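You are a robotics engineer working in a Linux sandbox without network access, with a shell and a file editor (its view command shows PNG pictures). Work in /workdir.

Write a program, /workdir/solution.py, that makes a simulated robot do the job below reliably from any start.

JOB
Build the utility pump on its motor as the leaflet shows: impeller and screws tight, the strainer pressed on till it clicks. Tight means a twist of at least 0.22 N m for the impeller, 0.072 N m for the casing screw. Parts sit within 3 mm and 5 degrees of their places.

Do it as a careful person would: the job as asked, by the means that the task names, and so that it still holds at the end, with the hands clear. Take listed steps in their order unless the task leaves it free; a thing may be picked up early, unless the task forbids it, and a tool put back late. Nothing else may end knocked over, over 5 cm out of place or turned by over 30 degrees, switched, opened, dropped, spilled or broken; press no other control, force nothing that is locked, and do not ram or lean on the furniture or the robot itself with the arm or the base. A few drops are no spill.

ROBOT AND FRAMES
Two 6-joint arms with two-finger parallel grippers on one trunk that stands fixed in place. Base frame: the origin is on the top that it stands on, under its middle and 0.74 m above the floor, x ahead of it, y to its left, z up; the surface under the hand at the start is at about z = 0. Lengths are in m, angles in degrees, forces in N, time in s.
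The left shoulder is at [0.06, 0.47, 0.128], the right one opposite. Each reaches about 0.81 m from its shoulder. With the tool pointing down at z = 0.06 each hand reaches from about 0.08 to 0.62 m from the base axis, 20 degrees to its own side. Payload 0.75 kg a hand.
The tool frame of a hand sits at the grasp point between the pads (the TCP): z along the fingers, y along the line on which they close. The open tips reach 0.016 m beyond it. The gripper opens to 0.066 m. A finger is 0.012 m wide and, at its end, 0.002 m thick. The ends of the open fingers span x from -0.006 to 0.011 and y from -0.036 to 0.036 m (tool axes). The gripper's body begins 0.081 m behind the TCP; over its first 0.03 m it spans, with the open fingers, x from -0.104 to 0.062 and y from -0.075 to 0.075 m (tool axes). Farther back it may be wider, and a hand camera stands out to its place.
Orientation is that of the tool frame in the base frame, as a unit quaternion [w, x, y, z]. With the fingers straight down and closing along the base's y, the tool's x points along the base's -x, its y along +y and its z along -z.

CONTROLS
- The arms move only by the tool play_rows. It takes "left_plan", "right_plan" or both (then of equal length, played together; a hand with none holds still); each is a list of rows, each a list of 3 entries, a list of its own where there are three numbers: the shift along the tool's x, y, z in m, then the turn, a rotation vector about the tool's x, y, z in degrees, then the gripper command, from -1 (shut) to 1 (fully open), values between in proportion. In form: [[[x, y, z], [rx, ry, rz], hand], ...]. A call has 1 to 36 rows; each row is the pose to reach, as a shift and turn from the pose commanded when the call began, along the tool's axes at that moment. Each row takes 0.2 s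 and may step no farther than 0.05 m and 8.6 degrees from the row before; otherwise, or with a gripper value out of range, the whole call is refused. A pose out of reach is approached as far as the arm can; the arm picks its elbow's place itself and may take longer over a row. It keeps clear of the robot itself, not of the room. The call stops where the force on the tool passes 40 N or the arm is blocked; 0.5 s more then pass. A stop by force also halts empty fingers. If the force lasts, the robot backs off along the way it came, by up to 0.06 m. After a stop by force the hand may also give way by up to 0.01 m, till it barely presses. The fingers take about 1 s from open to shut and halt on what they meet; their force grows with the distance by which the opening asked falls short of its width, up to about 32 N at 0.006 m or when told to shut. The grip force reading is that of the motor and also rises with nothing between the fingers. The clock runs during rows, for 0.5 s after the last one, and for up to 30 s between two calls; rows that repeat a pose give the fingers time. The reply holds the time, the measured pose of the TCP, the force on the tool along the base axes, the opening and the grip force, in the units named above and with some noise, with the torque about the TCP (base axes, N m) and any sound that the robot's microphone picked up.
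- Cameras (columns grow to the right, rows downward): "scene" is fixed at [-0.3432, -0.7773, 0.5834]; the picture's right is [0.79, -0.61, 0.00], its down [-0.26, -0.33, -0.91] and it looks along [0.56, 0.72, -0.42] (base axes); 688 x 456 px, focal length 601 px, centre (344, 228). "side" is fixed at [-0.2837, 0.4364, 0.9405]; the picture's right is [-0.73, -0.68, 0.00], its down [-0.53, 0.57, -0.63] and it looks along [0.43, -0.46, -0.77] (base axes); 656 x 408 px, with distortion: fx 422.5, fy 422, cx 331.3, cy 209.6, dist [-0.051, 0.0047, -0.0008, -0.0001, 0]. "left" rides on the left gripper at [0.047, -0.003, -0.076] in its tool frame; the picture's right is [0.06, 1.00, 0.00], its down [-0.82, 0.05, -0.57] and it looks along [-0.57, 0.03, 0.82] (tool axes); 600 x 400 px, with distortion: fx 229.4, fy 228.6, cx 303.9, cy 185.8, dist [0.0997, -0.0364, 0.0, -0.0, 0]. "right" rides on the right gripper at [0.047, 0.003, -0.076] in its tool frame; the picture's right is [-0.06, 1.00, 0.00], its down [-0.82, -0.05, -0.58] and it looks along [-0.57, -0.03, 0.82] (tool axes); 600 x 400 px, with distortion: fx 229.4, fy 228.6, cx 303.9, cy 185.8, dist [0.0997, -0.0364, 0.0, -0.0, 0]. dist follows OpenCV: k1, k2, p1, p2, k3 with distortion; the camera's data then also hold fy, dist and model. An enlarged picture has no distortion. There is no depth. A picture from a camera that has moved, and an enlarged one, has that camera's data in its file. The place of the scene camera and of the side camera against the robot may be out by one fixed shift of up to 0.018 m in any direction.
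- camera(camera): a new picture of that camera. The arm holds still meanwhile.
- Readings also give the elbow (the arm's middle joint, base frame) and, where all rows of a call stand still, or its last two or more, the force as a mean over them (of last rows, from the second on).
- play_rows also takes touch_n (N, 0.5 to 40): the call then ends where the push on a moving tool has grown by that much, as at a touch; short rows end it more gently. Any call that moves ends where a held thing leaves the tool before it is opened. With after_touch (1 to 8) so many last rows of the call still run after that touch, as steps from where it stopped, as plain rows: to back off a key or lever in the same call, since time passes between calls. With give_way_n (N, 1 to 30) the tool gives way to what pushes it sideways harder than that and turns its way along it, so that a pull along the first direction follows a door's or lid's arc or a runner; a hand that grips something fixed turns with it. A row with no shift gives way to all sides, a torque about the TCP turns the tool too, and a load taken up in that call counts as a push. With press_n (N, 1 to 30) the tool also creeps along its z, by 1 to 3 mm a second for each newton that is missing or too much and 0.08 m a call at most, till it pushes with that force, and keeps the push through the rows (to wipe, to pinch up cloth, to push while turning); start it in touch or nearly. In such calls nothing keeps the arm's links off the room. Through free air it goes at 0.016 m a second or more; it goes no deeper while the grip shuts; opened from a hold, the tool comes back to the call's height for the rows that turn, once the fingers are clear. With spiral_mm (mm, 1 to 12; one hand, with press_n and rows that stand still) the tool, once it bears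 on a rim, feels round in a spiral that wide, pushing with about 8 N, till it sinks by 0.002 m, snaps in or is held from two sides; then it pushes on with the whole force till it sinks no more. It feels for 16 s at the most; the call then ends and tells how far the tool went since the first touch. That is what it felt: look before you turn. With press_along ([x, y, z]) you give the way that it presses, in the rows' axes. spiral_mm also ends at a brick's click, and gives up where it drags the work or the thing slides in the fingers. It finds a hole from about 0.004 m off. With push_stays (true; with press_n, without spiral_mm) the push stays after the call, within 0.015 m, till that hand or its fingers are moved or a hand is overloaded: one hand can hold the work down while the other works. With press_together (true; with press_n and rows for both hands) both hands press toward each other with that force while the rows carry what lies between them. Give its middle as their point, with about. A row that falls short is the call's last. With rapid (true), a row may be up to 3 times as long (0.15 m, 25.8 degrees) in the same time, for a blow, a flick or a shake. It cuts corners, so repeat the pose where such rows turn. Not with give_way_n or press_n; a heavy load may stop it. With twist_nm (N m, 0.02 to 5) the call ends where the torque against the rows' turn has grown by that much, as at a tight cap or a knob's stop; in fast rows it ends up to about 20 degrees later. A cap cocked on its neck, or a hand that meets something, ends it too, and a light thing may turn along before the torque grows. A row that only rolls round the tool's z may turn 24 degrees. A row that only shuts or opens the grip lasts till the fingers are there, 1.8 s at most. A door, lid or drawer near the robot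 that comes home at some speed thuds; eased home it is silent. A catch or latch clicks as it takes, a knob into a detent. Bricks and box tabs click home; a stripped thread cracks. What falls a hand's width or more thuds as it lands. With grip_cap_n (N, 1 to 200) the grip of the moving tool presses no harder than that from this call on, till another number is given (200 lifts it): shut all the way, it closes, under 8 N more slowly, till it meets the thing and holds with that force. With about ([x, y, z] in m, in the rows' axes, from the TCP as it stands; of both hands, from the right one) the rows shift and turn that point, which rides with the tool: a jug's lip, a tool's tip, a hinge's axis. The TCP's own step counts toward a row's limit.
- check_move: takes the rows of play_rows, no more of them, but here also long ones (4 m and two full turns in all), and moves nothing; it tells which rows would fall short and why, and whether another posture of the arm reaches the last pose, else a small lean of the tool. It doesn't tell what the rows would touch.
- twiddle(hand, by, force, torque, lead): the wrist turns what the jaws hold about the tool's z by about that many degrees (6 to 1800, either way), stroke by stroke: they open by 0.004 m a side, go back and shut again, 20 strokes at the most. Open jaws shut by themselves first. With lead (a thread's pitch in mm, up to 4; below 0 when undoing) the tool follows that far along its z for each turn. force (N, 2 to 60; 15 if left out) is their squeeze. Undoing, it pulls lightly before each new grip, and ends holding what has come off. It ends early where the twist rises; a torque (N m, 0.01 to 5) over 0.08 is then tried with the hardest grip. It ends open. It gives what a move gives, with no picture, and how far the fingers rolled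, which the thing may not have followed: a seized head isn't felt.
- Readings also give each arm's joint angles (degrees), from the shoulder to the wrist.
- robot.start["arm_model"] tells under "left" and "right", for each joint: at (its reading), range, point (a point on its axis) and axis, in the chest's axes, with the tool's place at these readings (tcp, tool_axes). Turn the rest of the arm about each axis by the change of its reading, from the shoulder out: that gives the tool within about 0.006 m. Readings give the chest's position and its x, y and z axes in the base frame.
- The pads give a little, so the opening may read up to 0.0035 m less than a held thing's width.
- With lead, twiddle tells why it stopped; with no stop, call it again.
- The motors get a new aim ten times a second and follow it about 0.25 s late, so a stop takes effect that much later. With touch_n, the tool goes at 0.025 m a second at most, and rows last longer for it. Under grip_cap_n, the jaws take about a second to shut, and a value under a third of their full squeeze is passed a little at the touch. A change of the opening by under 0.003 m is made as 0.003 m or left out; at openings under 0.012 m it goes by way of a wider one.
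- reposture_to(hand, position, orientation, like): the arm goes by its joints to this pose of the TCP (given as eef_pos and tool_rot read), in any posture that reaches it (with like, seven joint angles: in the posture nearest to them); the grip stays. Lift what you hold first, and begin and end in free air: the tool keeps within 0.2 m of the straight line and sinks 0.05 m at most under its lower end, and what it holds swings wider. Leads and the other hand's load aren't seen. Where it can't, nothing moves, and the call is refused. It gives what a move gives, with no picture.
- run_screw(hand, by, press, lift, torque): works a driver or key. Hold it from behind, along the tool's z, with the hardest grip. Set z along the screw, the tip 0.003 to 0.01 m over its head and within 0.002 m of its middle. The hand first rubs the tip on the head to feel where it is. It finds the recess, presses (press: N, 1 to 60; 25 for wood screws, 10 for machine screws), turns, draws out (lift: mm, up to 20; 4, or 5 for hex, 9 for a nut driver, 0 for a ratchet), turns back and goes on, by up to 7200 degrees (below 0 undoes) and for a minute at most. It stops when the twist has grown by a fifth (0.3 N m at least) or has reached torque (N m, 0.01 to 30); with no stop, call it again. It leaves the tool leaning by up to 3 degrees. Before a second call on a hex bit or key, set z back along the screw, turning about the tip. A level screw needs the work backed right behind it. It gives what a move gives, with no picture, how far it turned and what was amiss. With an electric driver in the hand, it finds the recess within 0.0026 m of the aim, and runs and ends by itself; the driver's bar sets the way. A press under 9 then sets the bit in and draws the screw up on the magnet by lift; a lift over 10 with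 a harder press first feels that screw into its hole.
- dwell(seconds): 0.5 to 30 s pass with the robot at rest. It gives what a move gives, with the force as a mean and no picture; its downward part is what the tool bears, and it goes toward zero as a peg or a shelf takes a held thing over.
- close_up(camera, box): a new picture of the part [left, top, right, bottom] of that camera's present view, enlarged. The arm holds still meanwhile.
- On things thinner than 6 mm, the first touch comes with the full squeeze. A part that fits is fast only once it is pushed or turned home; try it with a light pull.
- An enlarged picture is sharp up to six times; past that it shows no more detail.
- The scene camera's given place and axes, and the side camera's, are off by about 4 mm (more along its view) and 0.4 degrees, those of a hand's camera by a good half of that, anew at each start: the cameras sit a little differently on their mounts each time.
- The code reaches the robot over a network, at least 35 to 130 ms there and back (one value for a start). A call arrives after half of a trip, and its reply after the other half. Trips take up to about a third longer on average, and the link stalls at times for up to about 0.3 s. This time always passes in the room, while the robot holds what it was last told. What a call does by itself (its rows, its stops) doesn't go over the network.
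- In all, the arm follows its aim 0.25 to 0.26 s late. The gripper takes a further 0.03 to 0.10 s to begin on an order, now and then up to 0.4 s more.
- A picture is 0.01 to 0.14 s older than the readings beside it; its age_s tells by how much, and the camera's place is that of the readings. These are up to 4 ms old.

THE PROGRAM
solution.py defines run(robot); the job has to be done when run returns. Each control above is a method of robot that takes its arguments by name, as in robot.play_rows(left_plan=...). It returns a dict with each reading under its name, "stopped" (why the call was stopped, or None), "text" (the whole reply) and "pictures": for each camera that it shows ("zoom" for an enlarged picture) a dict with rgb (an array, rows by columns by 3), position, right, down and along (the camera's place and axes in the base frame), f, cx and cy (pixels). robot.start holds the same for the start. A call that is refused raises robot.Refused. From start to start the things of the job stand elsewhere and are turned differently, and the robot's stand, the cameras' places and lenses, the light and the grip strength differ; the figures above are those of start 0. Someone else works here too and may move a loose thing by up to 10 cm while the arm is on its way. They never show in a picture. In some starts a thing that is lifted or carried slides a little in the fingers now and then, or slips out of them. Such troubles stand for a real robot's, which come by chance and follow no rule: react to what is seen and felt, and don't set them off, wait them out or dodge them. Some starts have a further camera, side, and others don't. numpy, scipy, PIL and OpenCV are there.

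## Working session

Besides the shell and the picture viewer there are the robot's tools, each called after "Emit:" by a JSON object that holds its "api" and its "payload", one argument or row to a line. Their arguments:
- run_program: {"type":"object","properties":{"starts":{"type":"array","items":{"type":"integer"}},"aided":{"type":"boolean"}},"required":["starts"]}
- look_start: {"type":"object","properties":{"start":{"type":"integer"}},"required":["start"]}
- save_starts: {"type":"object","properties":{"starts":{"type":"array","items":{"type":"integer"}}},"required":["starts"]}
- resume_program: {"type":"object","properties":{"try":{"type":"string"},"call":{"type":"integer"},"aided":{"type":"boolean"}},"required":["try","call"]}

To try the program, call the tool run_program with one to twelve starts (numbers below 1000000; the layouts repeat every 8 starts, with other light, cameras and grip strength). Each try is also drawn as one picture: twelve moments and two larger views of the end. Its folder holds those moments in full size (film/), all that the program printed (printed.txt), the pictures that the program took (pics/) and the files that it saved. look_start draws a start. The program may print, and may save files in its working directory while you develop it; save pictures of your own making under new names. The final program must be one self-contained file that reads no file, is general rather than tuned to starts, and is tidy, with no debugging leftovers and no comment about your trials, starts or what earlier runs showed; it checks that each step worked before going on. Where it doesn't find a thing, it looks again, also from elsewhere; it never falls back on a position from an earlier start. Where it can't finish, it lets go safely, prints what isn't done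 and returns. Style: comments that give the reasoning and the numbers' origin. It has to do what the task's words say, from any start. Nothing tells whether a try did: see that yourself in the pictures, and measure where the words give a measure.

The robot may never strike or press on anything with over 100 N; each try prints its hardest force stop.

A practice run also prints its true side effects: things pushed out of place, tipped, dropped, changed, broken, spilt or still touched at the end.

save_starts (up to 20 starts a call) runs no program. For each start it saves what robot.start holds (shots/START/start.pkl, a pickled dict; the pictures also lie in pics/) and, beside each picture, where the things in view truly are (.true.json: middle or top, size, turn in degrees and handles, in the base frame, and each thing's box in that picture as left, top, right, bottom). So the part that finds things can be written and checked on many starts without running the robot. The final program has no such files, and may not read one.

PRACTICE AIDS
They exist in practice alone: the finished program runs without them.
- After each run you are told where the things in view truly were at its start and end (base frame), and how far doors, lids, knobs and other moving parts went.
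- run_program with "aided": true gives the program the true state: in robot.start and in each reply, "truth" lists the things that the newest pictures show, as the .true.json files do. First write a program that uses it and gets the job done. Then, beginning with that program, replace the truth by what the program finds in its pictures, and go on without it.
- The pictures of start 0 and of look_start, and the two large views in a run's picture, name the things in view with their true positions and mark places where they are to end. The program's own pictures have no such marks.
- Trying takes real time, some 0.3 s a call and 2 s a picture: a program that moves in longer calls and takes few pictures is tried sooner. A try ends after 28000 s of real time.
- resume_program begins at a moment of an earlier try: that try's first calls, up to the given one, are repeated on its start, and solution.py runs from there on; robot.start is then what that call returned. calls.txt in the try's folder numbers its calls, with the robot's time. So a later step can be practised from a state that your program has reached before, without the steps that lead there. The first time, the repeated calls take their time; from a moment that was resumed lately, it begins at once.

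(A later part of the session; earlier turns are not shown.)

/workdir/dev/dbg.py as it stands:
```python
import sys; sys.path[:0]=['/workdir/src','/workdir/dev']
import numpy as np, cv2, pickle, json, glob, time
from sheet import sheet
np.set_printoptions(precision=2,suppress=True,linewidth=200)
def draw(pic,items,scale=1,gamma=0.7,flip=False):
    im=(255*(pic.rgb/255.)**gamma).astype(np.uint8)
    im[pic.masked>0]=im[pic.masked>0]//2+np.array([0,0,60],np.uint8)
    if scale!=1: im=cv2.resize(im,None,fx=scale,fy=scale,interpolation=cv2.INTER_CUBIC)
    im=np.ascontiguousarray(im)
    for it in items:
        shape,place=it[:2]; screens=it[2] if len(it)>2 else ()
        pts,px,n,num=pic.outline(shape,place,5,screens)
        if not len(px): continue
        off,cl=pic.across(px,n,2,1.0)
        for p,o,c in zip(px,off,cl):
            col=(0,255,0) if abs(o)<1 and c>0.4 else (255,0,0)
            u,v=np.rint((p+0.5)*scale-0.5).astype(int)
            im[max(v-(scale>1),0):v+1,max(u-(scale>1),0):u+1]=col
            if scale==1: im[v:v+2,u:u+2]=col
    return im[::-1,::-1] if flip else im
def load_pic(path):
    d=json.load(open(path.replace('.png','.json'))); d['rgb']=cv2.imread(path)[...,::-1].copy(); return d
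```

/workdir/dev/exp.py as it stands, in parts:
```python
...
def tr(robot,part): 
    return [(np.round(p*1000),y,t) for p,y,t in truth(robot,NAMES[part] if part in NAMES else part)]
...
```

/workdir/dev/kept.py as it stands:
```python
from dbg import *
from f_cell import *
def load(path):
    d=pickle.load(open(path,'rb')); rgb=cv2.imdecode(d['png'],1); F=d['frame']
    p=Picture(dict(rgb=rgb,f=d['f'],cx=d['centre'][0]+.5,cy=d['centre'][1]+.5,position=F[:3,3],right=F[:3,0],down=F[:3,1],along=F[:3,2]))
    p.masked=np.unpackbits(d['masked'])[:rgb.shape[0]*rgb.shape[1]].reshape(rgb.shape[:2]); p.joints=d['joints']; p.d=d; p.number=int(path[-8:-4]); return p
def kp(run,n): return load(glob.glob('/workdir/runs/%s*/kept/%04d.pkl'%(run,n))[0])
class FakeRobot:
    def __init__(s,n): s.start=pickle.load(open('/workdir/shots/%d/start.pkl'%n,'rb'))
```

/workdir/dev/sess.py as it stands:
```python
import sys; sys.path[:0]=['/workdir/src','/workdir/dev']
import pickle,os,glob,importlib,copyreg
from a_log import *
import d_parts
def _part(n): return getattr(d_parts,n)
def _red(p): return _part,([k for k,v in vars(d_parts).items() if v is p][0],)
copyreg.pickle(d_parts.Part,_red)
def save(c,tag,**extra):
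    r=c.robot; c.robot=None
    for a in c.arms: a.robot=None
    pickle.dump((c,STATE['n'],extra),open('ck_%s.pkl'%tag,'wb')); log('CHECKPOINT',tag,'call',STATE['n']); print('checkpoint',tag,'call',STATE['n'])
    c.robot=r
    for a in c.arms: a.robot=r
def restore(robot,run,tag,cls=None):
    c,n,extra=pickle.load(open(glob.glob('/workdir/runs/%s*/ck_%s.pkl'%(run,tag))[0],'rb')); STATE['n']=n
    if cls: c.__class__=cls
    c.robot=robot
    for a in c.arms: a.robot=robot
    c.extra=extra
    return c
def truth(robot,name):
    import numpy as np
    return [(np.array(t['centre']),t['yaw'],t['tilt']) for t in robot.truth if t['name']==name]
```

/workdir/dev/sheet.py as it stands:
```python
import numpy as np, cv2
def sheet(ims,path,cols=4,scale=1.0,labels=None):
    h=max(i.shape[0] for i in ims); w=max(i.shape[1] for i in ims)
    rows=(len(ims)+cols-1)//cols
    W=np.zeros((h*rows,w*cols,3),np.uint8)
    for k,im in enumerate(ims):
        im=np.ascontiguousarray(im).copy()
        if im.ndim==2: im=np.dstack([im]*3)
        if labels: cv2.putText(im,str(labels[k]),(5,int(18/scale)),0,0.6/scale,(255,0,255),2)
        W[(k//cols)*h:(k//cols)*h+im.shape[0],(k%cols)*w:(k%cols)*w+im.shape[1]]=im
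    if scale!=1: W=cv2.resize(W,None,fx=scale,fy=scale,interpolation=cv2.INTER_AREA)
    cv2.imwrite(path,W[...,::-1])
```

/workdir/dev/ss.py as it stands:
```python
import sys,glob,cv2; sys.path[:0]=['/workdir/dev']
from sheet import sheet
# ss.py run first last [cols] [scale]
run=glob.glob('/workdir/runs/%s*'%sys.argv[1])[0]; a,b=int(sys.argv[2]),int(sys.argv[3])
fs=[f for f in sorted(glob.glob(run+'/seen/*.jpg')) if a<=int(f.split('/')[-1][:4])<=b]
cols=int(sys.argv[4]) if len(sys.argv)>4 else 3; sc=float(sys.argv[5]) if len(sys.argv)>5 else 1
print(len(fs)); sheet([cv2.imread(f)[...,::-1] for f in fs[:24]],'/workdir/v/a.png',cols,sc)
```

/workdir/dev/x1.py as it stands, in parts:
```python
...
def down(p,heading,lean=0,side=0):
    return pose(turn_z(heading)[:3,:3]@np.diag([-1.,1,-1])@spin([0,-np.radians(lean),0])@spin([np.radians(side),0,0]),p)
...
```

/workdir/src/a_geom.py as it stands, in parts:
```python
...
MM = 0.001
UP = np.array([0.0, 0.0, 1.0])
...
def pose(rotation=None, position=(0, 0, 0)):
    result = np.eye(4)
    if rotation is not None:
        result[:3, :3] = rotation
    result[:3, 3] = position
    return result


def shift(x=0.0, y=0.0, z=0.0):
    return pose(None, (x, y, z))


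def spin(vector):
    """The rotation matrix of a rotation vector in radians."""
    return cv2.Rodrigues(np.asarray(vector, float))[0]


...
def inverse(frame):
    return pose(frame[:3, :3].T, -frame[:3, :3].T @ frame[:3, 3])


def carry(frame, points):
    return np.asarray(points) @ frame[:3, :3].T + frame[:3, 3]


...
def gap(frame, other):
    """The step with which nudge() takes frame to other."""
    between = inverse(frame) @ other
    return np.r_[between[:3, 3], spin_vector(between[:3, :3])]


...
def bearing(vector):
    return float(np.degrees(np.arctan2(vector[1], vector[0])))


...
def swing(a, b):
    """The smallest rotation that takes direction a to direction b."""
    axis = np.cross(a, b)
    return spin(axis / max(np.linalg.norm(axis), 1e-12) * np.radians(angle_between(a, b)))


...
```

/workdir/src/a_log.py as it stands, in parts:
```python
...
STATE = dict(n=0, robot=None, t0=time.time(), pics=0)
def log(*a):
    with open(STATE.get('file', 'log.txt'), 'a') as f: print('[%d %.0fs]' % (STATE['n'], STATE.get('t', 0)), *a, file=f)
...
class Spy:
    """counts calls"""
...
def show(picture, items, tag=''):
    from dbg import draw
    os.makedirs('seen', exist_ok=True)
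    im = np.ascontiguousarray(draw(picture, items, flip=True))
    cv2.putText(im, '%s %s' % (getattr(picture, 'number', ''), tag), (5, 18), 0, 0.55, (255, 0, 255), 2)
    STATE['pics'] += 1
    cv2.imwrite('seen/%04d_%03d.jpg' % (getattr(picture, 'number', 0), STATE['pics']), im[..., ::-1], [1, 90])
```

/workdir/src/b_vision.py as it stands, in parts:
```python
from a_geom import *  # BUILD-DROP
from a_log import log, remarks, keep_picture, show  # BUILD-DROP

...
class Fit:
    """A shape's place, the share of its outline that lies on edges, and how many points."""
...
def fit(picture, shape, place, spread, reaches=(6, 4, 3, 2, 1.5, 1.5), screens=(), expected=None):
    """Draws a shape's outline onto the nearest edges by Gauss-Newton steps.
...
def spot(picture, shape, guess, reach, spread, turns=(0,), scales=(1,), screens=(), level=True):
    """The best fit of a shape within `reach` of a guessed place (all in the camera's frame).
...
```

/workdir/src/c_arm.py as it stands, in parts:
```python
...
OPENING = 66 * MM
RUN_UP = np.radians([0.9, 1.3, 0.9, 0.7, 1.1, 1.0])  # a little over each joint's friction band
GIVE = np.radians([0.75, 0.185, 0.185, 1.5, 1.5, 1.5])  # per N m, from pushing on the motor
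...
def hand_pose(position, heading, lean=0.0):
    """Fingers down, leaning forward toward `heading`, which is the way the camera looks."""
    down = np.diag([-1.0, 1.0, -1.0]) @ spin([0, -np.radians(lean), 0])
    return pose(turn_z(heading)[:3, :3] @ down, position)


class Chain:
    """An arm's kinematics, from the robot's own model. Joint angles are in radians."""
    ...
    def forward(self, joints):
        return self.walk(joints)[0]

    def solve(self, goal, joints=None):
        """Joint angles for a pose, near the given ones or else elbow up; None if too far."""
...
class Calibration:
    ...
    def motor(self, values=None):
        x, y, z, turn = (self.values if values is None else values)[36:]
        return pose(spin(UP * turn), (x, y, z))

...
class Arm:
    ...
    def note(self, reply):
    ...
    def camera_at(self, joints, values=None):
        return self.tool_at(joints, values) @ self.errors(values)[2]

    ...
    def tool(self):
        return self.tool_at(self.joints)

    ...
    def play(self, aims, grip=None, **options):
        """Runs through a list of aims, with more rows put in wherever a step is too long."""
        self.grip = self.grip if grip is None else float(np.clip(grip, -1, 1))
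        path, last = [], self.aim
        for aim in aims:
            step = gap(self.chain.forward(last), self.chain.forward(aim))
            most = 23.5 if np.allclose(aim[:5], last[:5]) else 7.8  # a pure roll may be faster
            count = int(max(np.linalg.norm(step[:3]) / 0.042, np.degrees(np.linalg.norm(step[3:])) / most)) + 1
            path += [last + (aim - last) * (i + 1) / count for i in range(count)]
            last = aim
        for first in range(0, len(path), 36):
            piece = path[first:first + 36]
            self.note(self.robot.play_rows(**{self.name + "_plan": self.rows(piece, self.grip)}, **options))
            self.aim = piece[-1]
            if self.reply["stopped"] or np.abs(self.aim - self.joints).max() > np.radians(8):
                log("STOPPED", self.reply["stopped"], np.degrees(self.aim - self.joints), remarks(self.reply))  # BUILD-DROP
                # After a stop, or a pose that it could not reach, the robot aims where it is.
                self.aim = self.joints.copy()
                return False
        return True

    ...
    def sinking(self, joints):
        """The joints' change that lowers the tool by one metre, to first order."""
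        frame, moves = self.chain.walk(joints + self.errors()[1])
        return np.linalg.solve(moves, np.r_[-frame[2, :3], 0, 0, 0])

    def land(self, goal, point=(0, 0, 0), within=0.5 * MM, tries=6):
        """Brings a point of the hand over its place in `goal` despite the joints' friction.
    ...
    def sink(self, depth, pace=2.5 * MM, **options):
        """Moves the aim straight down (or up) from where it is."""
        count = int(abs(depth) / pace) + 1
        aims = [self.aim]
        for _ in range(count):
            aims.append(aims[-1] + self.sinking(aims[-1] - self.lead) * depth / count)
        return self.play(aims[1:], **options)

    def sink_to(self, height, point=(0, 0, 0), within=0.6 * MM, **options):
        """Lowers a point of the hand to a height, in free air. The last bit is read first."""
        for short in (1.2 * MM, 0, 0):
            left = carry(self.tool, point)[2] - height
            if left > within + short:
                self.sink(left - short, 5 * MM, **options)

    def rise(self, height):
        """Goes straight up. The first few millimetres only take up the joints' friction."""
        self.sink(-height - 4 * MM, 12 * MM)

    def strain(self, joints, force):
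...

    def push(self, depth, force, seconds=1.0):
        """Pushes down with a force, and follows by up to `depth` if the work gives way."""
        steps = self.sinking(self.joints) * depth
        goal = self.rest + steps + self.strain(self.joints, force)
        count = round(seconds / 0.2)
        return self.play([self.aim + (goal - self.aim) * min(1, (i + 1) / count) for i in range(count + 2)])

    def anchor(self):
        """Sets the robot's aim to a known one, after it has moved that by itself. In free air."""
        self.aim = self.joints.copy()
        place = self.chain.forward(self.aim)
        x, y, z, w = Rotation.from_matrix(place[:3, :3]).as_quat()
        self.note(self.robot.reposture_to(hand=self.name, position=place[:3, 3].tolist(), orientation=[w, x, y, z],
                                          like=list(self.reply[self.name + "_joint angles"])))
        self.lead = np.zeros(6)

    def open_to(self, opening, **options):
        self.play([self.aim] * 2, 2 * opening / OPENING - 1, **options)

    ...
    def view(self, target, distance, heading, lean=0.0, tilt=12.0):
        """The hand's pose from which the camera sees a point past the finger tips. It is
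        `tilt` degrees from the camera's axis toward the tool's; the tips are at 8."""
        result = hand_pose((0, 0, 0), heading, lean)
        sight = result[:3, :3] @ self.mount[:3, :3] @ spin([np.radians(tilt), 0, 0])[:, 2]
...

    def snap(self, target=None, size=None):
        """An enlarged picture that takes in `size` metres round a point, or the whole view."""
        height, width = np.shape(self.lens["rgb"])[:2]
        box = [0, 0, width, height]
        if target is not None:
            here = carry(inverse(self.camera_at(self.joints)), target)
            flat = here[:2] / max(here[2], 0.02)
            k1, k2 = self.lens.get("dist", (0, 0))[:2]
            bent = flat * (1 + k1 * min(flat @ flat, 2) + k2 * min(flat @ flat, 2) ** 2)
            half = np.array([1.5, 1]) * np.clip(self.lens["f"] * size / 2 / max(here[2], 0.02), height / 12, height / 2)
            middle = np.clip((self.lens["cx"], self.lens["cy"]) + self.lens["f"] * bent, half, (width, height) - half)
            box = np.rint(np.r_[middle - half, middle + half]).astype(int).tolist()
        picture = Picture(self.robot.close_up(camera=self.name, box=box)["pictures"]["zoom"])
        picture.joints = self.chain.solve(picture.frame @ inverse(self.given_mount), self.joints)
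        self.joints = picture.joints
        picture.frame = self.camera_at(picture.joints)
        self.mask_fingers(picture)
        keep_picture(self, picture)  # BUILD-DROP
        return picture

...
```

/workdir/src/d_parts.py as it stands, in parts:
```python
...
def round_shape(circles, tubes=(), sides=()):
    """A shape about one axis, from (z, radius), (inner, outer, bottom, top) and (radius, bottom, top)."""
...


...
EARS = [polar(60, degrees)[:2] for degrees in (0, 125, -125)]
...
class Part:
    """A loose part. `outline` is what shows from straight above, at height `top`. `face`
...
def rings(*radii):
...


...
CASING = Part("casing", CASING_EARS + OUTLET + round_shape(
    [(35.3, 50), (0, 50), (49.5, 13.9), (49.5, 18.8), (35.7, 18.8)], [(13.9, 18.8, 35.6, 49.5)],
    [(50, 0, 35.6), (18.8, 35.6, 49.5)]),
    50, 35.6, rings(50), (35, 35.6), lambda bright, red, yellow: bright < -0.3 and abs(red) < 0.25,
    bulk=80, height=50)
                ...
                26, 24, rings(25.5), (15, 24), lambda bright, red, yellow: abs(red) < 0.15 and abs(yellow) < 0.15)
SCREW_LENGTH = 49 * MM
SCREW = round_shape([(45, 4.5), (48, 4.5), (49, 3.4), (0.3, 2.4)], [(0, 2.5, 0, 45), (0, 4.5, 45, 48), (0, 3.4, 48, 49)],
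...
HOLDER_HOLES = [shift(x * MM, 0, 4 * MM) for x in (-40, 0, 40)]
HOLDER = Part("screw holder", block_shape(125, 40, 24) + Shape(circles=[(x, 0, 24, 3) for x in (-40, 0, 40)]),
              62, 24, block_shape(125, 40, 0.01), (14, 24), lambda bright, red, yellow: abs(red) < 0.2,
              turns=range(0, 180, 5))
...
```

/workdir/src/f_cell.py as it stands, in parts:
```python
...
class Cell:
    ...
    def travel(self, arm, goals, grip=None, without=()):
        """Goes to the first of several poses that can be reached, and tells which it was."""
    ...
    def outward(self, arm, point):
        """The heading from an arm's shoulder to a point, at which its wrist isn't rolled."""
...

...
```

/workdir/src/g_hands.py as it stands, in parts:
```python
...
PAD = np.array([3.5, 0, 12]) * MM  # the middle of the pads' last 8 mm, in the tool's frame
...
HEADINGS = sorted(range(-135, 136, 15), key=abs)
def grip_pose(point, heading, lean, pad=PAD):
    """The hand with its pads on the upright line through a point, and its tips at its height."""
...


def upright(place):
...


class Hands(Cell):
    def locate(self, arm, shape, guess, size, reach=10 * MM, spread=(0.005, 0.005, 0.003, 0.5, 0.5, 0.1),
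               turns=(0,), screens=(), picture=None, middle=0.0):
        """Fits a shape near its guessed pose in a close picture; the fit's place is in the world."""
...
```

View /workdir/v/a.png

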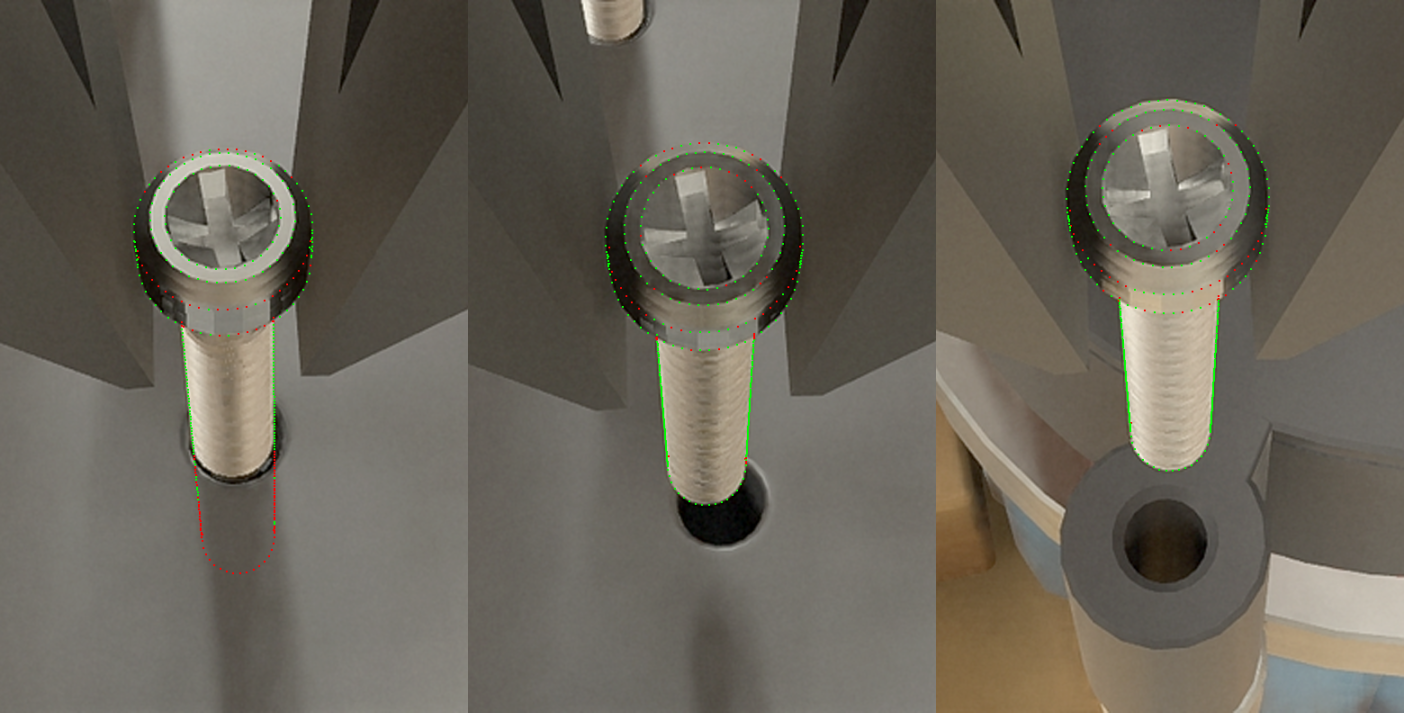

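```bash
cd /workdir && python3 - <<'E'
import re
s=open('src/d_parts.py').read()
a=s.index('SCREW_LENGTH'); b=s.index('HOLDER = Part')
s=s[:a]+'''# A screw's origin is under its head. The head's wall is 2.8 mm high, the shank 45 mm long.
SHANK = 45 * MM
SCREW = Part("screw", round_shape([(0, 4.5), (2.8, 4.5), (4.1, 3.6), (4.1, 2.88), (-44.7, 2.53)],
                                  [(0, 2.53, -45, 0), (0, 4.5, 0, 2.8), (0, 3.6, 2.8, 4.1)], [(2.53, -44, 0), (4.5, 0, 2.8)]),
             4.5, 4.1, rings(4.5), (3.2, 4.1), lambda *_: True)
# The top of one of the casing's ears, with the chamfer that leads into its hole.
EAR_TOP = round_shape([(0, 7.4), (0, 3.75), (-0.9, 2.84)], [(3.75, 7.4, -35, 0), (2.84, 7.4, -35, -0.9)], [(7.4, -30, 0)])
HOLDER_HOLES = [shift(x * MM, 0, 4 * MM + SHANK) for x in (-40, 0, 40)]
'''+s[b:]
open('src/d_parts.py','w').write(s)
s=open('src/c_arm.py').read()
s=s.replace('''        """Goes straight up. The first few millimetres only take up the joints' friction."""
        self.sink(-height - 4 * MM, 12 * MM)
''','''        """Goes straight up after coming down. Each joint that turns back has its friction
        to take up first; left to itself, the hand would swerve by some 5 mm."""
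        aims = [self.aim - FRICTION * np.clip(self.sinking(self.joints) * 0.01 / np.radians(0.25), -1, 1)]
        count = int(height / pace) + 1
        for _ in range(count):
            aims.append(aims[-1] - self.sinking(self.joints + aims[-1] - aims[0]) * height / count)
        return self.play(aims)
''').replace("def rise(self, height):","def rise(self, height, pace=12 * MM):")
s=s.replace('''RUN_UP = np''','''FRICTION = np.radians([0.5, 1.1, 0.55, 0.3, 0.7, 0.6])  # how far a joint's aim moves before it turns back
RUN_UP = np''')
s=s.replace('''            self.aim = piece[-1]
''','''            self.aim = piece[-1]
            keep_move(self, piece)  # BUILD-DROP
''')
a=s.index('    def push(self'); b=s.index('    def anchor')
s=s[:a]+s[b:]
open('src/c_arm.py','w').write(s)
s=open('src/b_vision.py').read()
s=s.replace("keep_picture, show","keep_picture, keep_move, show")
open('src/b_vision.py','w').write(s)
open('src/a_log.py','a').write('''def keep_move(arm, piece):
    with open('moves.txt', 'a') as f:
        print(STATE['n'], arm.name, len(piece), *('%.3f' % v for v in np.degrees(np.r_[arm.aim, arm.joints])), '%.4f' % arm.opening, *arm.force, *arm.torque, file=f)
''')
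E
cat >> dev/exp.py <<'E'
def see_screw(c,a,guess,picture=None,screens=(),tilts=range(-12,13,3),size=0.04):
    p=picture or a.snap(carry(guess,(0,0,-0.018)),size); m=p.masked.copy(); p.masked[:]=0
    sc=[(h,inverse(p.frame)@pl) for h,pl in screens]; best=Fit(inverse(p.frame)@guess,0,0); y=a.tool[:3,1]
    for t in tilts:
        g=inverse(p.frame)@pose(spin(y*np.radians(t))@guess[:3,:3],guess[:3,3])
        f=spot(p,SCREW.shape,g,0.004,(0.0015,0.0015,0.0015,2,2,.1),screens=sc,level=False)
        if f.score>best.score: best=f
    best=fit(p,SCREW.shape,best.place,(0.002,0.002,0.002,3,3,.1),(3,2,1.5,1.5),sc)
    show(p,[(SCREW.shape,best.place,sc)],'screw %.2f %d'%(best.score,best.count)); p.masked=m
    best.place=p.frame@best.place; best.picture=p; h=inverse(a.tool)@best.place
    log('  screw %.2f'%best.score,'head',h[:3,3]*1000,'tip',carry(h,(0,0,-SHANK))*1000,np.degrees(h[:2,2])); return best
def pick_screw(c,a,k,lean=0):
    H=c.places[HOLDER]; sc=[(HOLDER.shape,H)]; s=H@HOLDER_HOLES[k]; out=c.outward(a,s[:3,3]); a.grip=2*0.024/OPENING-1
    hs=[out+h for h in HEADINGS]; D=0.004
    j=c.travel(a,[shift(z=0.025)@grip_pose(s[:3,3]-UP*D,h,lean) for h in hs],without=(HOLDER,)); h=hs[j]
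    s=c.locate(a,SCREW.shape,s,0.05,0.008,(0.002,0.002,0.001,2,2,.1),screens=sc,middle=-0.01).place
    g=grip_pose(s[:3,3]-UP*D,h,lean); a.land(shift(z=0.013)@g,PAD,0.0006)
    s=c.locate(a,SCREW.shape,s,0.04,0.004,(0.001,0.001,0.001,2,2,.1),screens=sc,middle=-0.01).place
    g=grip_pose(s[:3,3]-UP*D,h,lean); a.sink_to(g[2,3]); log('at grasp',gap(g,a.tool)[:3]*1000,a.force)
    a.open_to(0,grip_cap_n=200); log('shut',a.opening,a.reply[a.name+'_gripper_force'],gap(g,a.tool)[:3]*1000,a.force)
    held=inverse(a.tool)@see_screw(c,a,s,screens=sc,tilts=(0,)).place; g=a.tool
    a.rise(0.012,0.004); log('lifted',(a.tool-g)[:3,3]@g[:3,:3]*1000,a.force)
    a.sink(-0.02,0.004); log('lifted',(a.tool-g)[:3,3]@g[:3,:3]*1000,a.force)
    held=inverse(a.tool)@see_screw(c,a,a.tool@held).place
    c.loads[a.name]=(SCREW,held@shift(z=-SHANK)); a.sink(-0.02,0.01); return held
def insert_screw(c,a,held,E,h,lean=0):
    def tip(): return carry(held,(0,0,-SHANK))
    def above(z):
        T=hand_pose((0,0,0),h,lean); T[:3,:3]=swing((T@held)[:3,2],UP)@T[:3,:3]; T[:3,3]=E+UP*z-carry(T,tip()); return T
    c.travel(a,[above(0.035)])
    for z in (0.016,0.006,0.006,0.006):
        a.land(above(z),tip(),0.0005 if z<0.01 else 0.0015)
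        p=a.snap(E+UP*0.022,0.045)
        held=inverse(a.tool)@see_screw(c,a,a.tool@held,p,tilts=(0,)).place
        e=c.locate(a,EAR_TOP,shift(*E),0,0.004,(0.002,0.002,0.0004,.3,.3,.1),screens=[(SCREW.shape,a.tool@held)],picture=p); E=e.place[:3,3]
        miss=carry(a.tool,tip())-E; log('tip-hole',miss*1000)
        if z<0.01 and np.hypot(*miss[:2])<0.0006: break
    for d in (0.012,0.012):
        a.sink(d); log('sunk',(carry(a.tool,tip())-E)*1000,a.force)
        s=see_screw(c,a,a.tool@held,screens=[(EAR_TOP,shift(*E))],tilts=(-4,0,4)); held=inverse(a.tool)@s.place; log('in',(carry(a.tool,tip())-E)*1000)
    a.open_to(0.02); del c.loads[a.name]; a.rise(0.012)
    s=c.locate(a,SCREW.shape,shift(*E+UP*0.006),0.04,0.008,(0.001,0.001,0.004,1,1,.1),screens=[(EAR_TOP,shift(*E))]); log('rests',(s.place[:3,3]-E)*1000)
    return E
E
cat > solution.py <<'E'
import sys; sys.path[:0]=['/workdir/src','/workdir/dev']
from exp import *
def run(robot):
    robot=Spy(robot); c=restore(robot,'026','casing'); L,R=c.arms; a=R
    H=c.places[HOLDER]; out=c.outward(a,H[:3,3])
    c.travel(a,[a.view(H[:3,3]+UP*0.03,0.2,out+d,25,17) for d in (0,30,-30)],grip=1)
    seen=c.locate(a,HOLDER.shape,H,0.16,0.02,(0.005,0.005,0.002,.5,.5,4),range(-20,21,5),middle=0.03); H=upright(seen.place); c.places[HOLDER]=H
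    ears=[carry(c.motor,(*np.array(e)*MM,0.0388)) for e in EARS]; Es=[]
    for k,ear,lean in ((2,2,0),(1,0,8),(0,1,20)):
        held=pick_screw(c,a,k,lean)
        Es.append(insert_screw(c,a,held,ears[ear],c.outward(a,ears[ear]),lean)); a.sink(-0.03,0.01)
        log(tr(robot,'casing screw'))
        save(c,'in%d'%len(Es),Es=Es)
    c.travel(a,[a.view(c.motor[:3,3]+UP*0.04,0.22,c.outward(a,c.motor[:3,3]),l,17) for l in (20,30)],grip=1)
    seen=c.locate(a,CASING.shape,c.motor@shift(z=0.004),0.15,0.004,(0.002,0.002,0.004,2,2,2),middle=0.03)
    T=inverse(c.motor)@seen.place; log('on motor',T[:3,3]*1000,np.degrees(T[:2,2]),'%.2f'%bearing(T[:3,0]))
    c.travel(a,[hand_pose((0.22,-0.3,0.25),0)])
    save(c,'inall',Es=Es)
E
```

```text
(no output)
```

Emit:
{"api": "resume_program", "payload": {
  "try": "026_start15",
  "call": 314,
  "aided": true
}}

```text
start 15: the program crashed; ended at 463 s after 55 calls; force stops 0; side effects: up screw1 is still touched; picture: runs/028_start15/film.png
truly, at the start (base frame, m): seal seat middle [0.036, 0.229, 0.005], turned -107.0 degrees; shaft seal middle [-0.038, 0.166, 0.006], turned -94.0 degrees; casing gasket middle [0.231, 0.377, 0.016], turned -128.0 degrees; volute casing middle [0.281, -0.207, 0.025], turned -89.0 degrees; impeller middle [0.257, 0.225, 0.006], turned -76.0 degrees; casing screw middle [0.017, -0.115, 0.029], turned -76.0 degrees; casing screw middle [0.037, -0.193, 0.029], turned -76.0 degrees; inlet strainer middle [0.228, -0.396, 0.012], turned -61.0 degrees; leaflet middle [0.476, 0.14, 0.133], turned -79.0 degrees; gasket rest middle [0.231, 0.377, 0.007], turned -128.0 degrees; stubby screwdriver middle [0.05, -0.284, 0.054], turned 83.0 degrees; driver holder middle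 [0.052, -0.287, 0.018], turned -87.0 degrees
truly, at the end (base frame, m): casing gasket middle [0.176, 0.03, 0.102], turned -165.0 degrees; volute casing middle [0.184, 0.018, 0.129], turned -91.0 degrees; casing screw middle [0.017, -0.115, 0.029], turned -76.0 degrees; casing screw middle [0.026, -0.156, 0.08], turned -74.0 degrees; casing screw middle [0.142, -0.019, 0.124], turned -83.0 degrees; inlet strainer middle [0.228, -0.396, 0.012], turned -61.0 degrees; screw holder middle [0.027, -0.154, 0.012], turned -76.0 degrees; stubby screwdriver middle [0.05, -0.284, 0.054], turned 83.0 degrees; driver holder middle [0.052, -0.287, 0.018], turned -87.0 degrees; gasket rest middle [0.231, 0.377, 0.007], turned -128.0 degrees; leaflet middle [0.476, 0.14, 0.133], turned -79.0 degrees
checkpoint in1 call 354
Traceback (most recent call last):
  File "solution.py", line 11, in run
    Es.append(insert_screw(c,a,held,ears[ear],c.outward(a,ears[ear]),lean)); a.sink(-0.03,0.01)
              ~~~~~~~~~~~~^^^^^^^^^^^^^^^^^^^^^^^^^^^^^^^^^^^^^^^^^^^^^^^^
  File "/workdir/dev/exp.py", line 90, in insert_screw
    c.travel(a,[above(0.035)])
    ~~~~~~~~^^^^^^^^^^^^^^^^^^
  File "/workdir/src/f_cell.py", line 102, in travel
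    raise Trouble(f"the {arm.name} arm finds no clear way")
c_arm.Trouble: the right arm finds no clear way
```

```bash
cd /workdir && grep -v calibration runs/028_start15/log.txt | cut -c1-200; python3 dev/ss.py 028 317 370 6 0.42
```

```text
[317 402s]   locate 0.64 388 [-3.82 -5.62 -1.97] [-0.34  0.84  0.67]
[320 404s]   locate 0.68 361 [ 1.6  -0.3   2.83] [ 0.14  0.37 -0.  ]
[321 406s]   land [2.3  0.94 7.27] 1.80 [ 0.09 -1.77  0.17  1.08 -0.36  0.43]
[322 408s]   land [-0.15 -0.1   0.03] 0.15 [ 0.58  0.   -0.14  1.09 -0.13  0.28]
[323 408s]   locate 0.69 442 [ 0.39 -0.24 -0.49] [-0.04  0.08 -0.  ]
[325 410s] at grasp [-0.57  0.62  0.12] [0.9 1.4 3.5]
[326 412s] shut 0.0077 33.5 [-0.08  0.86  1.21] [ 0.95 -0.17  3.23]
[327 412s]   screw 0.72 head [ 2.38 -0.19 10.63] tip [ 1.59 -0.93 55.62] [1.   0.94]
[328 413s] lifted [  2.82  -0.54 -12.52] [ 1.6  0.5 -5.8]
[329 415s] lifted [  2.33  -0.7  -32.55] [ 1.  -0.2 -5.5]
[330 415s]   screw 0.76 head [ 2.34 -0.18 10.48] tip [-1.31 -0.52 55.33] [4.64 0.43]
[334 422s]   land [-2.97  2.38 -8.1 ] 1.26 [ 0.58  0.   -0.14  1.09 -0.13  0.28]
[335 424s]   land [-1.01  0.23 -4.49] 0.52 [ 0.15 -1.54  0.72  1.11 -0.6   0.35]
[336 425s]   land [-0.48 -0.46  0.34] 0.27 [ 0.17 -1.93  0.44  0.84 -0.38  0.33]
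[337 425s]   screw 0.77 head [ 2.36 -0.18 10.47] tip [-1.29 -0.52 55.32] [4.65 0.43]
[337 425s]   locate 0.61 334 [-0.81 -0.44  2.95] [-0.09 -0.06 -0.  ]
[337 425s] tip-hole [ 0.73  0.08 13.33]
[338 428s]   land [ 0.03 -0.52  0.38] 0.30 [ 0.17 -1.93  0.44  0.84 -0.38  0.33]
[339 429s]   land [-0.05 -0.47  0.06] 0.34 [ 0.17 -1.83  0.32  0.85 -0.34  0.51]
[340 429s]   screw 0.77 head [ 2.36 -0.17 10.46] tip [-1.26 -0.5  55.31] [4.61 0.43]
[340 429s]   locate 0.54 320 [-0.09 -0.29  0.07] [-0.2 -0.   0. ]
[340 429s] tip-hole [-0.4  -1.09  5.92]
[341 431s]   land [ 0.45 -0.3   2.6 ] 0.32 [ 0.17 -1.83  0.32  0.85 -0.34  0.51]
[342 433s]   land [-0.05  0.65 -2.06] 0.27 [ 0.1  -1.71  0.65  1.08 -0.67  0.29]
[343 435s]   land [-0.2  -0.37  0.22] 0.35 [ 0.17 -1.83  0.43  0.93 -0.34  0.56]
[344 435s]   screw 0.76 head [ 2.37 -0.18 10.44] tip [-1.25 -0.51 55.29] [4.61 0.43]
[344 435s]   locate 0.60 320 [-0.39  0.19 -0.17] [-0.05 -0.12  0.  ]
[344 435s] tip-hole [-0.36 -1.21  6.36]
[345 437s]   land [ 0.04 -0.47  0.81] 0.26 [ 0.17 -1.83  0.43  0.93 -0.34  0.56]
[346 437s]   screw 0.76 head [ 2.38 -0.18 10.42] tip [-1.25 -0.52 55.27] [4.63 0.43]
[346 437s]   locate 0.57 320 [ 0.37  0.06 -0.34] [ 0.1  -0.27  0.  ]
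[346 437s] tip-hole [-0.71 -1.11  7.17]
[347 439s] sunk [-0.45 -0.27 -4.37] [ 3.8 14.5  3. ]
[348 439s]   screw 0.76 head [ 2.4  -0.18 10.38] tip [-1.66 -0.65 55.19] [5.17 0.6 ]
[348 439s] in [-0.38 -0.72 -4.39]
[349 441s] sunk [ -0.46  -0.04 -15.53] [ 2.1 12.6  3.3]
[350 441s]   screw 0.72 head [ 2.35 -0.18 10.43] tip [-2.26 -0.71 55.19] [5.87 0.67]
[350 441s] in [ -0.24  -0.15 -16.07]
[353 444s]   locate 0.71 296 [ 1.07  0.2  -2.14] [-0.11  0.02  0.  ]
[353 444s] rests [1.07 0.2  3.86]
[354 446s] [(array([  17., -115.,   29.]), -76.0, 0), (array([142., -19., 124.]), -83.0, 0)]
[354 446s] CHECKPOINT in1 call 354
[357 448s]   locate 0.74 364 [ 1.43 -0.31  2.2 ] [0.04 0.3  0.  ]
[358 450s]   land [ 1.63 -2.    6.04] 1.39 [ 0.17 -1.83  0.43  0.93 -0.34  0.56]
[359 452s]   land [1.22 0.69 0.02] 0.27 [ 0.27 -0.07 -0.35  1.23 -0.1  -0.15]
[360 454s]   land [0.11 0.47 0.83] 0.24 [ 0.41 -0.17 -0.22  1.24 -0.21 -0.16]
[361 454s]   locate 0.74 453 [ 0.41 -0.26 -0.25] [ 0.01  0.24 -0.  ]
[363 456s] at grasp [-0.56 -0.03 -0.24] [0.9 0.8 3.3]
[364 457s] shut 0.0077 33.2 [ 0.02 -0.18  0.89] [0.57 2.23 4.46]
[365 457s]   screw 0.72 head [ 2.57 -0.16 11.66] tip [ 8.22 -0.16 56.3 ] [-7.2  -0.01]
[366 459s] lifted [  0.46  -0.15 -12.87] [ 1.9  0.5 -5.3]
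[367 461s] lifted [ -2.07   0.64 -32.13] [ 1.  -0.2 -5.4]
[368 461s]   screw 0.75 head [ 2.48 -0.15 11.61] tip [ 5.49  0.22 56.5 ] [-3.84 -0.47]
20
```

View /workdir/v/a.png

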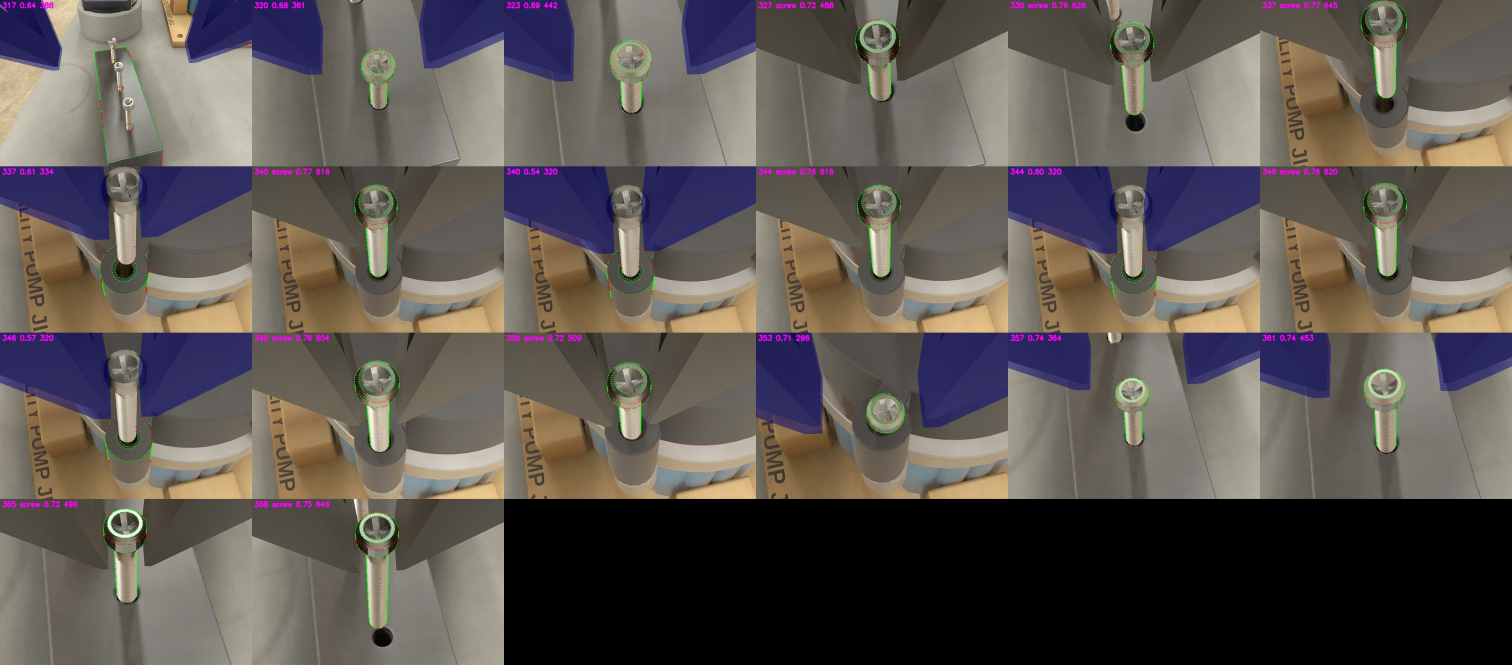

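```bash
cd /workdir && python3 - <<'E'
import sys; sys.path[:0]=['dev','src']
from kept import *
np.set_printoptions(precision=3,suppress=True,linewidth=200)
M={int(l.split()[0]):np.array(l.split()[3:],float) for l in open('runs/028_start15/moves.txt')}
ch=Chain(FakeRobot(15).start,'right')
for n in (323,327,330,337,340,344,346,348,350,353,361,365,368):
    p=kp('028',n); m=M[n-1]; q=np.radians(m[6:12])
    print(n,np.degrees(p.joints)-m[6:12],gap(ch.forward(q),ch.forward(p.joints))[:3]*1000,'aim-q',m[:6]-m[6:12])
E
grep -n "" runs/028_start15/calls.txt | sed -n 338,341p | cut -c1-400
```

```text
323 [ 0.06  -0.037  0.14   0.034  0.004  0.257] [0.856 0.41  0.428] aim-q [ 0.487 -0.052 -0.075  1.176 -0.254  0.216]
327 [-0.046 -0.149  0.171  0.092 -0.017 -0.079] [ 0.876  0.021 -0.011] aim-q [ 0.286 -0.243 -0.086  1.216 -0.22  -0.304]
330 [ 0.093 -0.123  0.168 -0.015 -0.063  0.069] [0.701 0.412 0.159] aim-q [ 0.431 -0.801 -1.09   1.192  0.145 -0.253]
337 [ 0.036 -0.107  0.211 -0.064 -0.078  0.015] [0.471 0.072 0.224] aim-q [ 0.049 -1.997  0.602  0.963 -0.654  0.403]
340 [ 0.016 -0.213  0.354  0.036 -0.125  0.027] [0.911 0.238 0.13 ] aim-q [-0.004 -1.636  0.032  1.173 -0.173  0.35 ]
344 [ 0.06  -0.099  0.172 -0.008  0.001  0.033] [0.654 0.447 0.091] aim-q [ 0.158 -1.725  0.31   0.917 -0.317  0.195]
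346 [ 0.025 -0.234  0.367  0.017 -0.205  0.097] [0.703 0.25  0.025] aim-q [ 0.048 -1.787  0.518  1.176 -0.523  0.517]
348 [ 0.014 -0.196  0.322 -0.028 -0.122 -0.058] [ 0.831 -0.002  0.098] aim-q [-0.003 -1.595  0.316  1.224 -0.264  0.333]
350 [ 0.006 -0.082  0.228 -0.05  -0.075  0.036] [ 0.563 -0.125  0.531] aim-q [-0.027 -1.56   0.413  1.222 -0.396  0.41 ]
353 [ 0.008 -0.1    0.171 -0.035 -0.033 -0.039] [ 0.546 -0.062  0.089] aim-q [-0.032 -1.35  -0.944  0.864  0.237  0.155]
361 [ 0.048 -0.08   0.268  0.029 -0.225  0.031] [0.912 0.373 0.63 ] aim-q [ 0.493 -0.289  0.126  1.122 -0.648  0.088]
365 [ 0.037 -0.05   0.08   0.027 -0.017  0.047] [0.406 0.28  0.031] aim-q [ 0.458 -0.021 -0.406  1.105  0.029  0.099]
368 [ 0.001 -0.088  0.179 -0.018 -0.108 -0.02 ] [ 0.675 -0.033  0.276] aim-q [ 0.232 -1.037 -0.939  1.259 -0.285 -0.155]
338:338 427.5 s play_rows
339:339 429.3 s play_rows
340:340 429.4 s close_up
341:341 431.4 s play_rows
```

```bash
cd /workdir && python3 - <<'E'
s=open('src/c_arm.py').read()
s=s.replace('''        picture.joints = self.chain.solve(picture.frame @ inverse(self.given_mount), self.joints)
        self.joints = picture.joints
        picture.frame = self.camera_at(picture.joints)
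''','''        picture.joints = self.joints
        picture.frame = self.camera_at(picture.joints)
''')
open('src/c_arm.py','w').write(s)
s=open('src/d_parts.py').read()
s=s.replace("[(0, 7.4), (0, 3.75), (-0.9, 2.84)], [(3.75, 7.4, -35, 0), (2.84, 7.4, -35, -0.9)], [(7.4, -30, 0)]","[(0, 7.5), (0, 3.8), (-0.9, 2.88)], [(3.8, 7.5, -35, 0), (2.88, 7.5, -35, -0.9)], [(7.5, -30, 0)]")
open('src/d_parts.py','w').write(s)
s=open('dev/exp.py').read()
s=s.replace("(0.002,0.002,0.0004,.3,.3,.1)","(0.002,0.002,0.0001,.3,.3,.1)").replace("c.travel(a,[above(0.035)])","c.travel(a,[above(0.03)])")
open('dev/exp.py','w').write(s)
E
cat > solution.py <<'E'
import sys; sys.path[:0]=['/workdir/src','/workdir/dev']
from exp import *
def run(robot):
    robot=Spy(robot); c=restore(robot,'028','in1'); L,R=c.arms; a=R; Es=c.extra['Es']; a.note(robot.start)
    ears=[carry(c.motor,(*np.array(e)*MM,0.0388)) for e in EARS]
    for k,ear,lean in ((1,0,16),(0,1,24)):
        held=pick_screw(c,a,k,lean)
        Es.append(insert_screw(c,a,held,ears[ear],c.outward(a,ears[ear]),lean)); a.sink(-0.03,0.01)
        log(tr(robot,'casing screw'))
        save(c,'in%d'%len(Es),Es=Es)
    c.travel(a,[a.view(c.motor[:3,3]+UP*0.04,0.22,c.outward(a,c.motor[:3,3]),l,17) for l in (20,30)],grip=1)
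    seen=c.locate(a,CASING.shape,c.motor@shift(z=0.004),0.15,0.004,(0.002,0.002,0.004,2,2,2),middle=0.03)
    T=inverse(c.motor)@seen.place; log('on motor',T[:3,3]*1000,np.degrees(T[:2,2]),'%.2f'%bearing(T[:3,0]))
    c.travel(a,[hand_pose((0.22,-0.3,0.25),0)])
    save(c,'inall',Es=Es)
E
```

```text
(no output)
```

Emit:
{"api": "resume_program", "payload": {
  "try": "028_start15",
  "call": 354,
  "aided": true
}}

```text
start 15: the program ran to its end; ended at 548 s after 83 calls; force stops 0; side effects: none; picture: runs/029_start15/film.png
truly, at the start (base frame, m): seal seat middle [0.036, 0.229, 0.005], turned -107.0 degrees; shaft seal middle [-0.038, 0.166, 0.006], turned -94.0 degrees; casing gasket middle [0.231, 0.377, 0.016], turned -128.0 degrees; volute casing middle [0.281, -0.207, 0.025], turned -89.0 degrees; impeller middle [0.257, 0.225, 0.006], turned -76.0 degrees; casing screw middle [0.017, -0.115, 0.029], turned -76.0 degrees; casing screw middle [0.037, -0.193, 0.029], turned -76.0 degrees; inlet strainer middle [0.228, -0.396, 0.012], turned -61.0 degrees; leaflet middle [0.476, 0.14, 0.133], turned -79.0 degrees; gasket rest middle [0.231, 0.377, 0.007], turned -128.0 degrees; stubby screwdriver middle [0.05, -0.284, 0.054], turned 83.0 degrees; driver holder middle [0.052, -0.287, 0.018], turned -87.0 degrees
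truly, at the end (base frame, m): casing gasket middle [0.176, 0.03, 0.102], turned -165.0 degrees; volute casing middle [0.184, 0.018, 0.129], turned -91.0 degrees; impeller middle [0.176, 0.03, 0.127], turned 148.0 degrees; casing screw middle [0.142, 0.079, 0.124], turned -87.0 degrees; casing screw middle [0.236, 0.03, 0.124], turned -109.0 degrees; casing screw middle [0.142, -0.019, 0.124], turned -83.0 degrees; inlet strainer middle [0.228, -0.396, 0.012], turned -61.0 degrees; gasket rest middle [0.231, 0.377, 0.007], turned -128.0 degrees; stubby screwdriver middle [0.05, -0.284, 0.054], turned 83.0 degrees; driver holder middle [0.052, -0.287, 0.018], turned -87.0 degrees; leaflet middle [0.476, 0.14, 0.133], turned -79.0 degrees; screw holder middle [0.027, -0.154, 0.012], turned -76.0 degrees
checkpoint in2 call 392
checkpoint in3 call 432
checkpoint inall call 437
```

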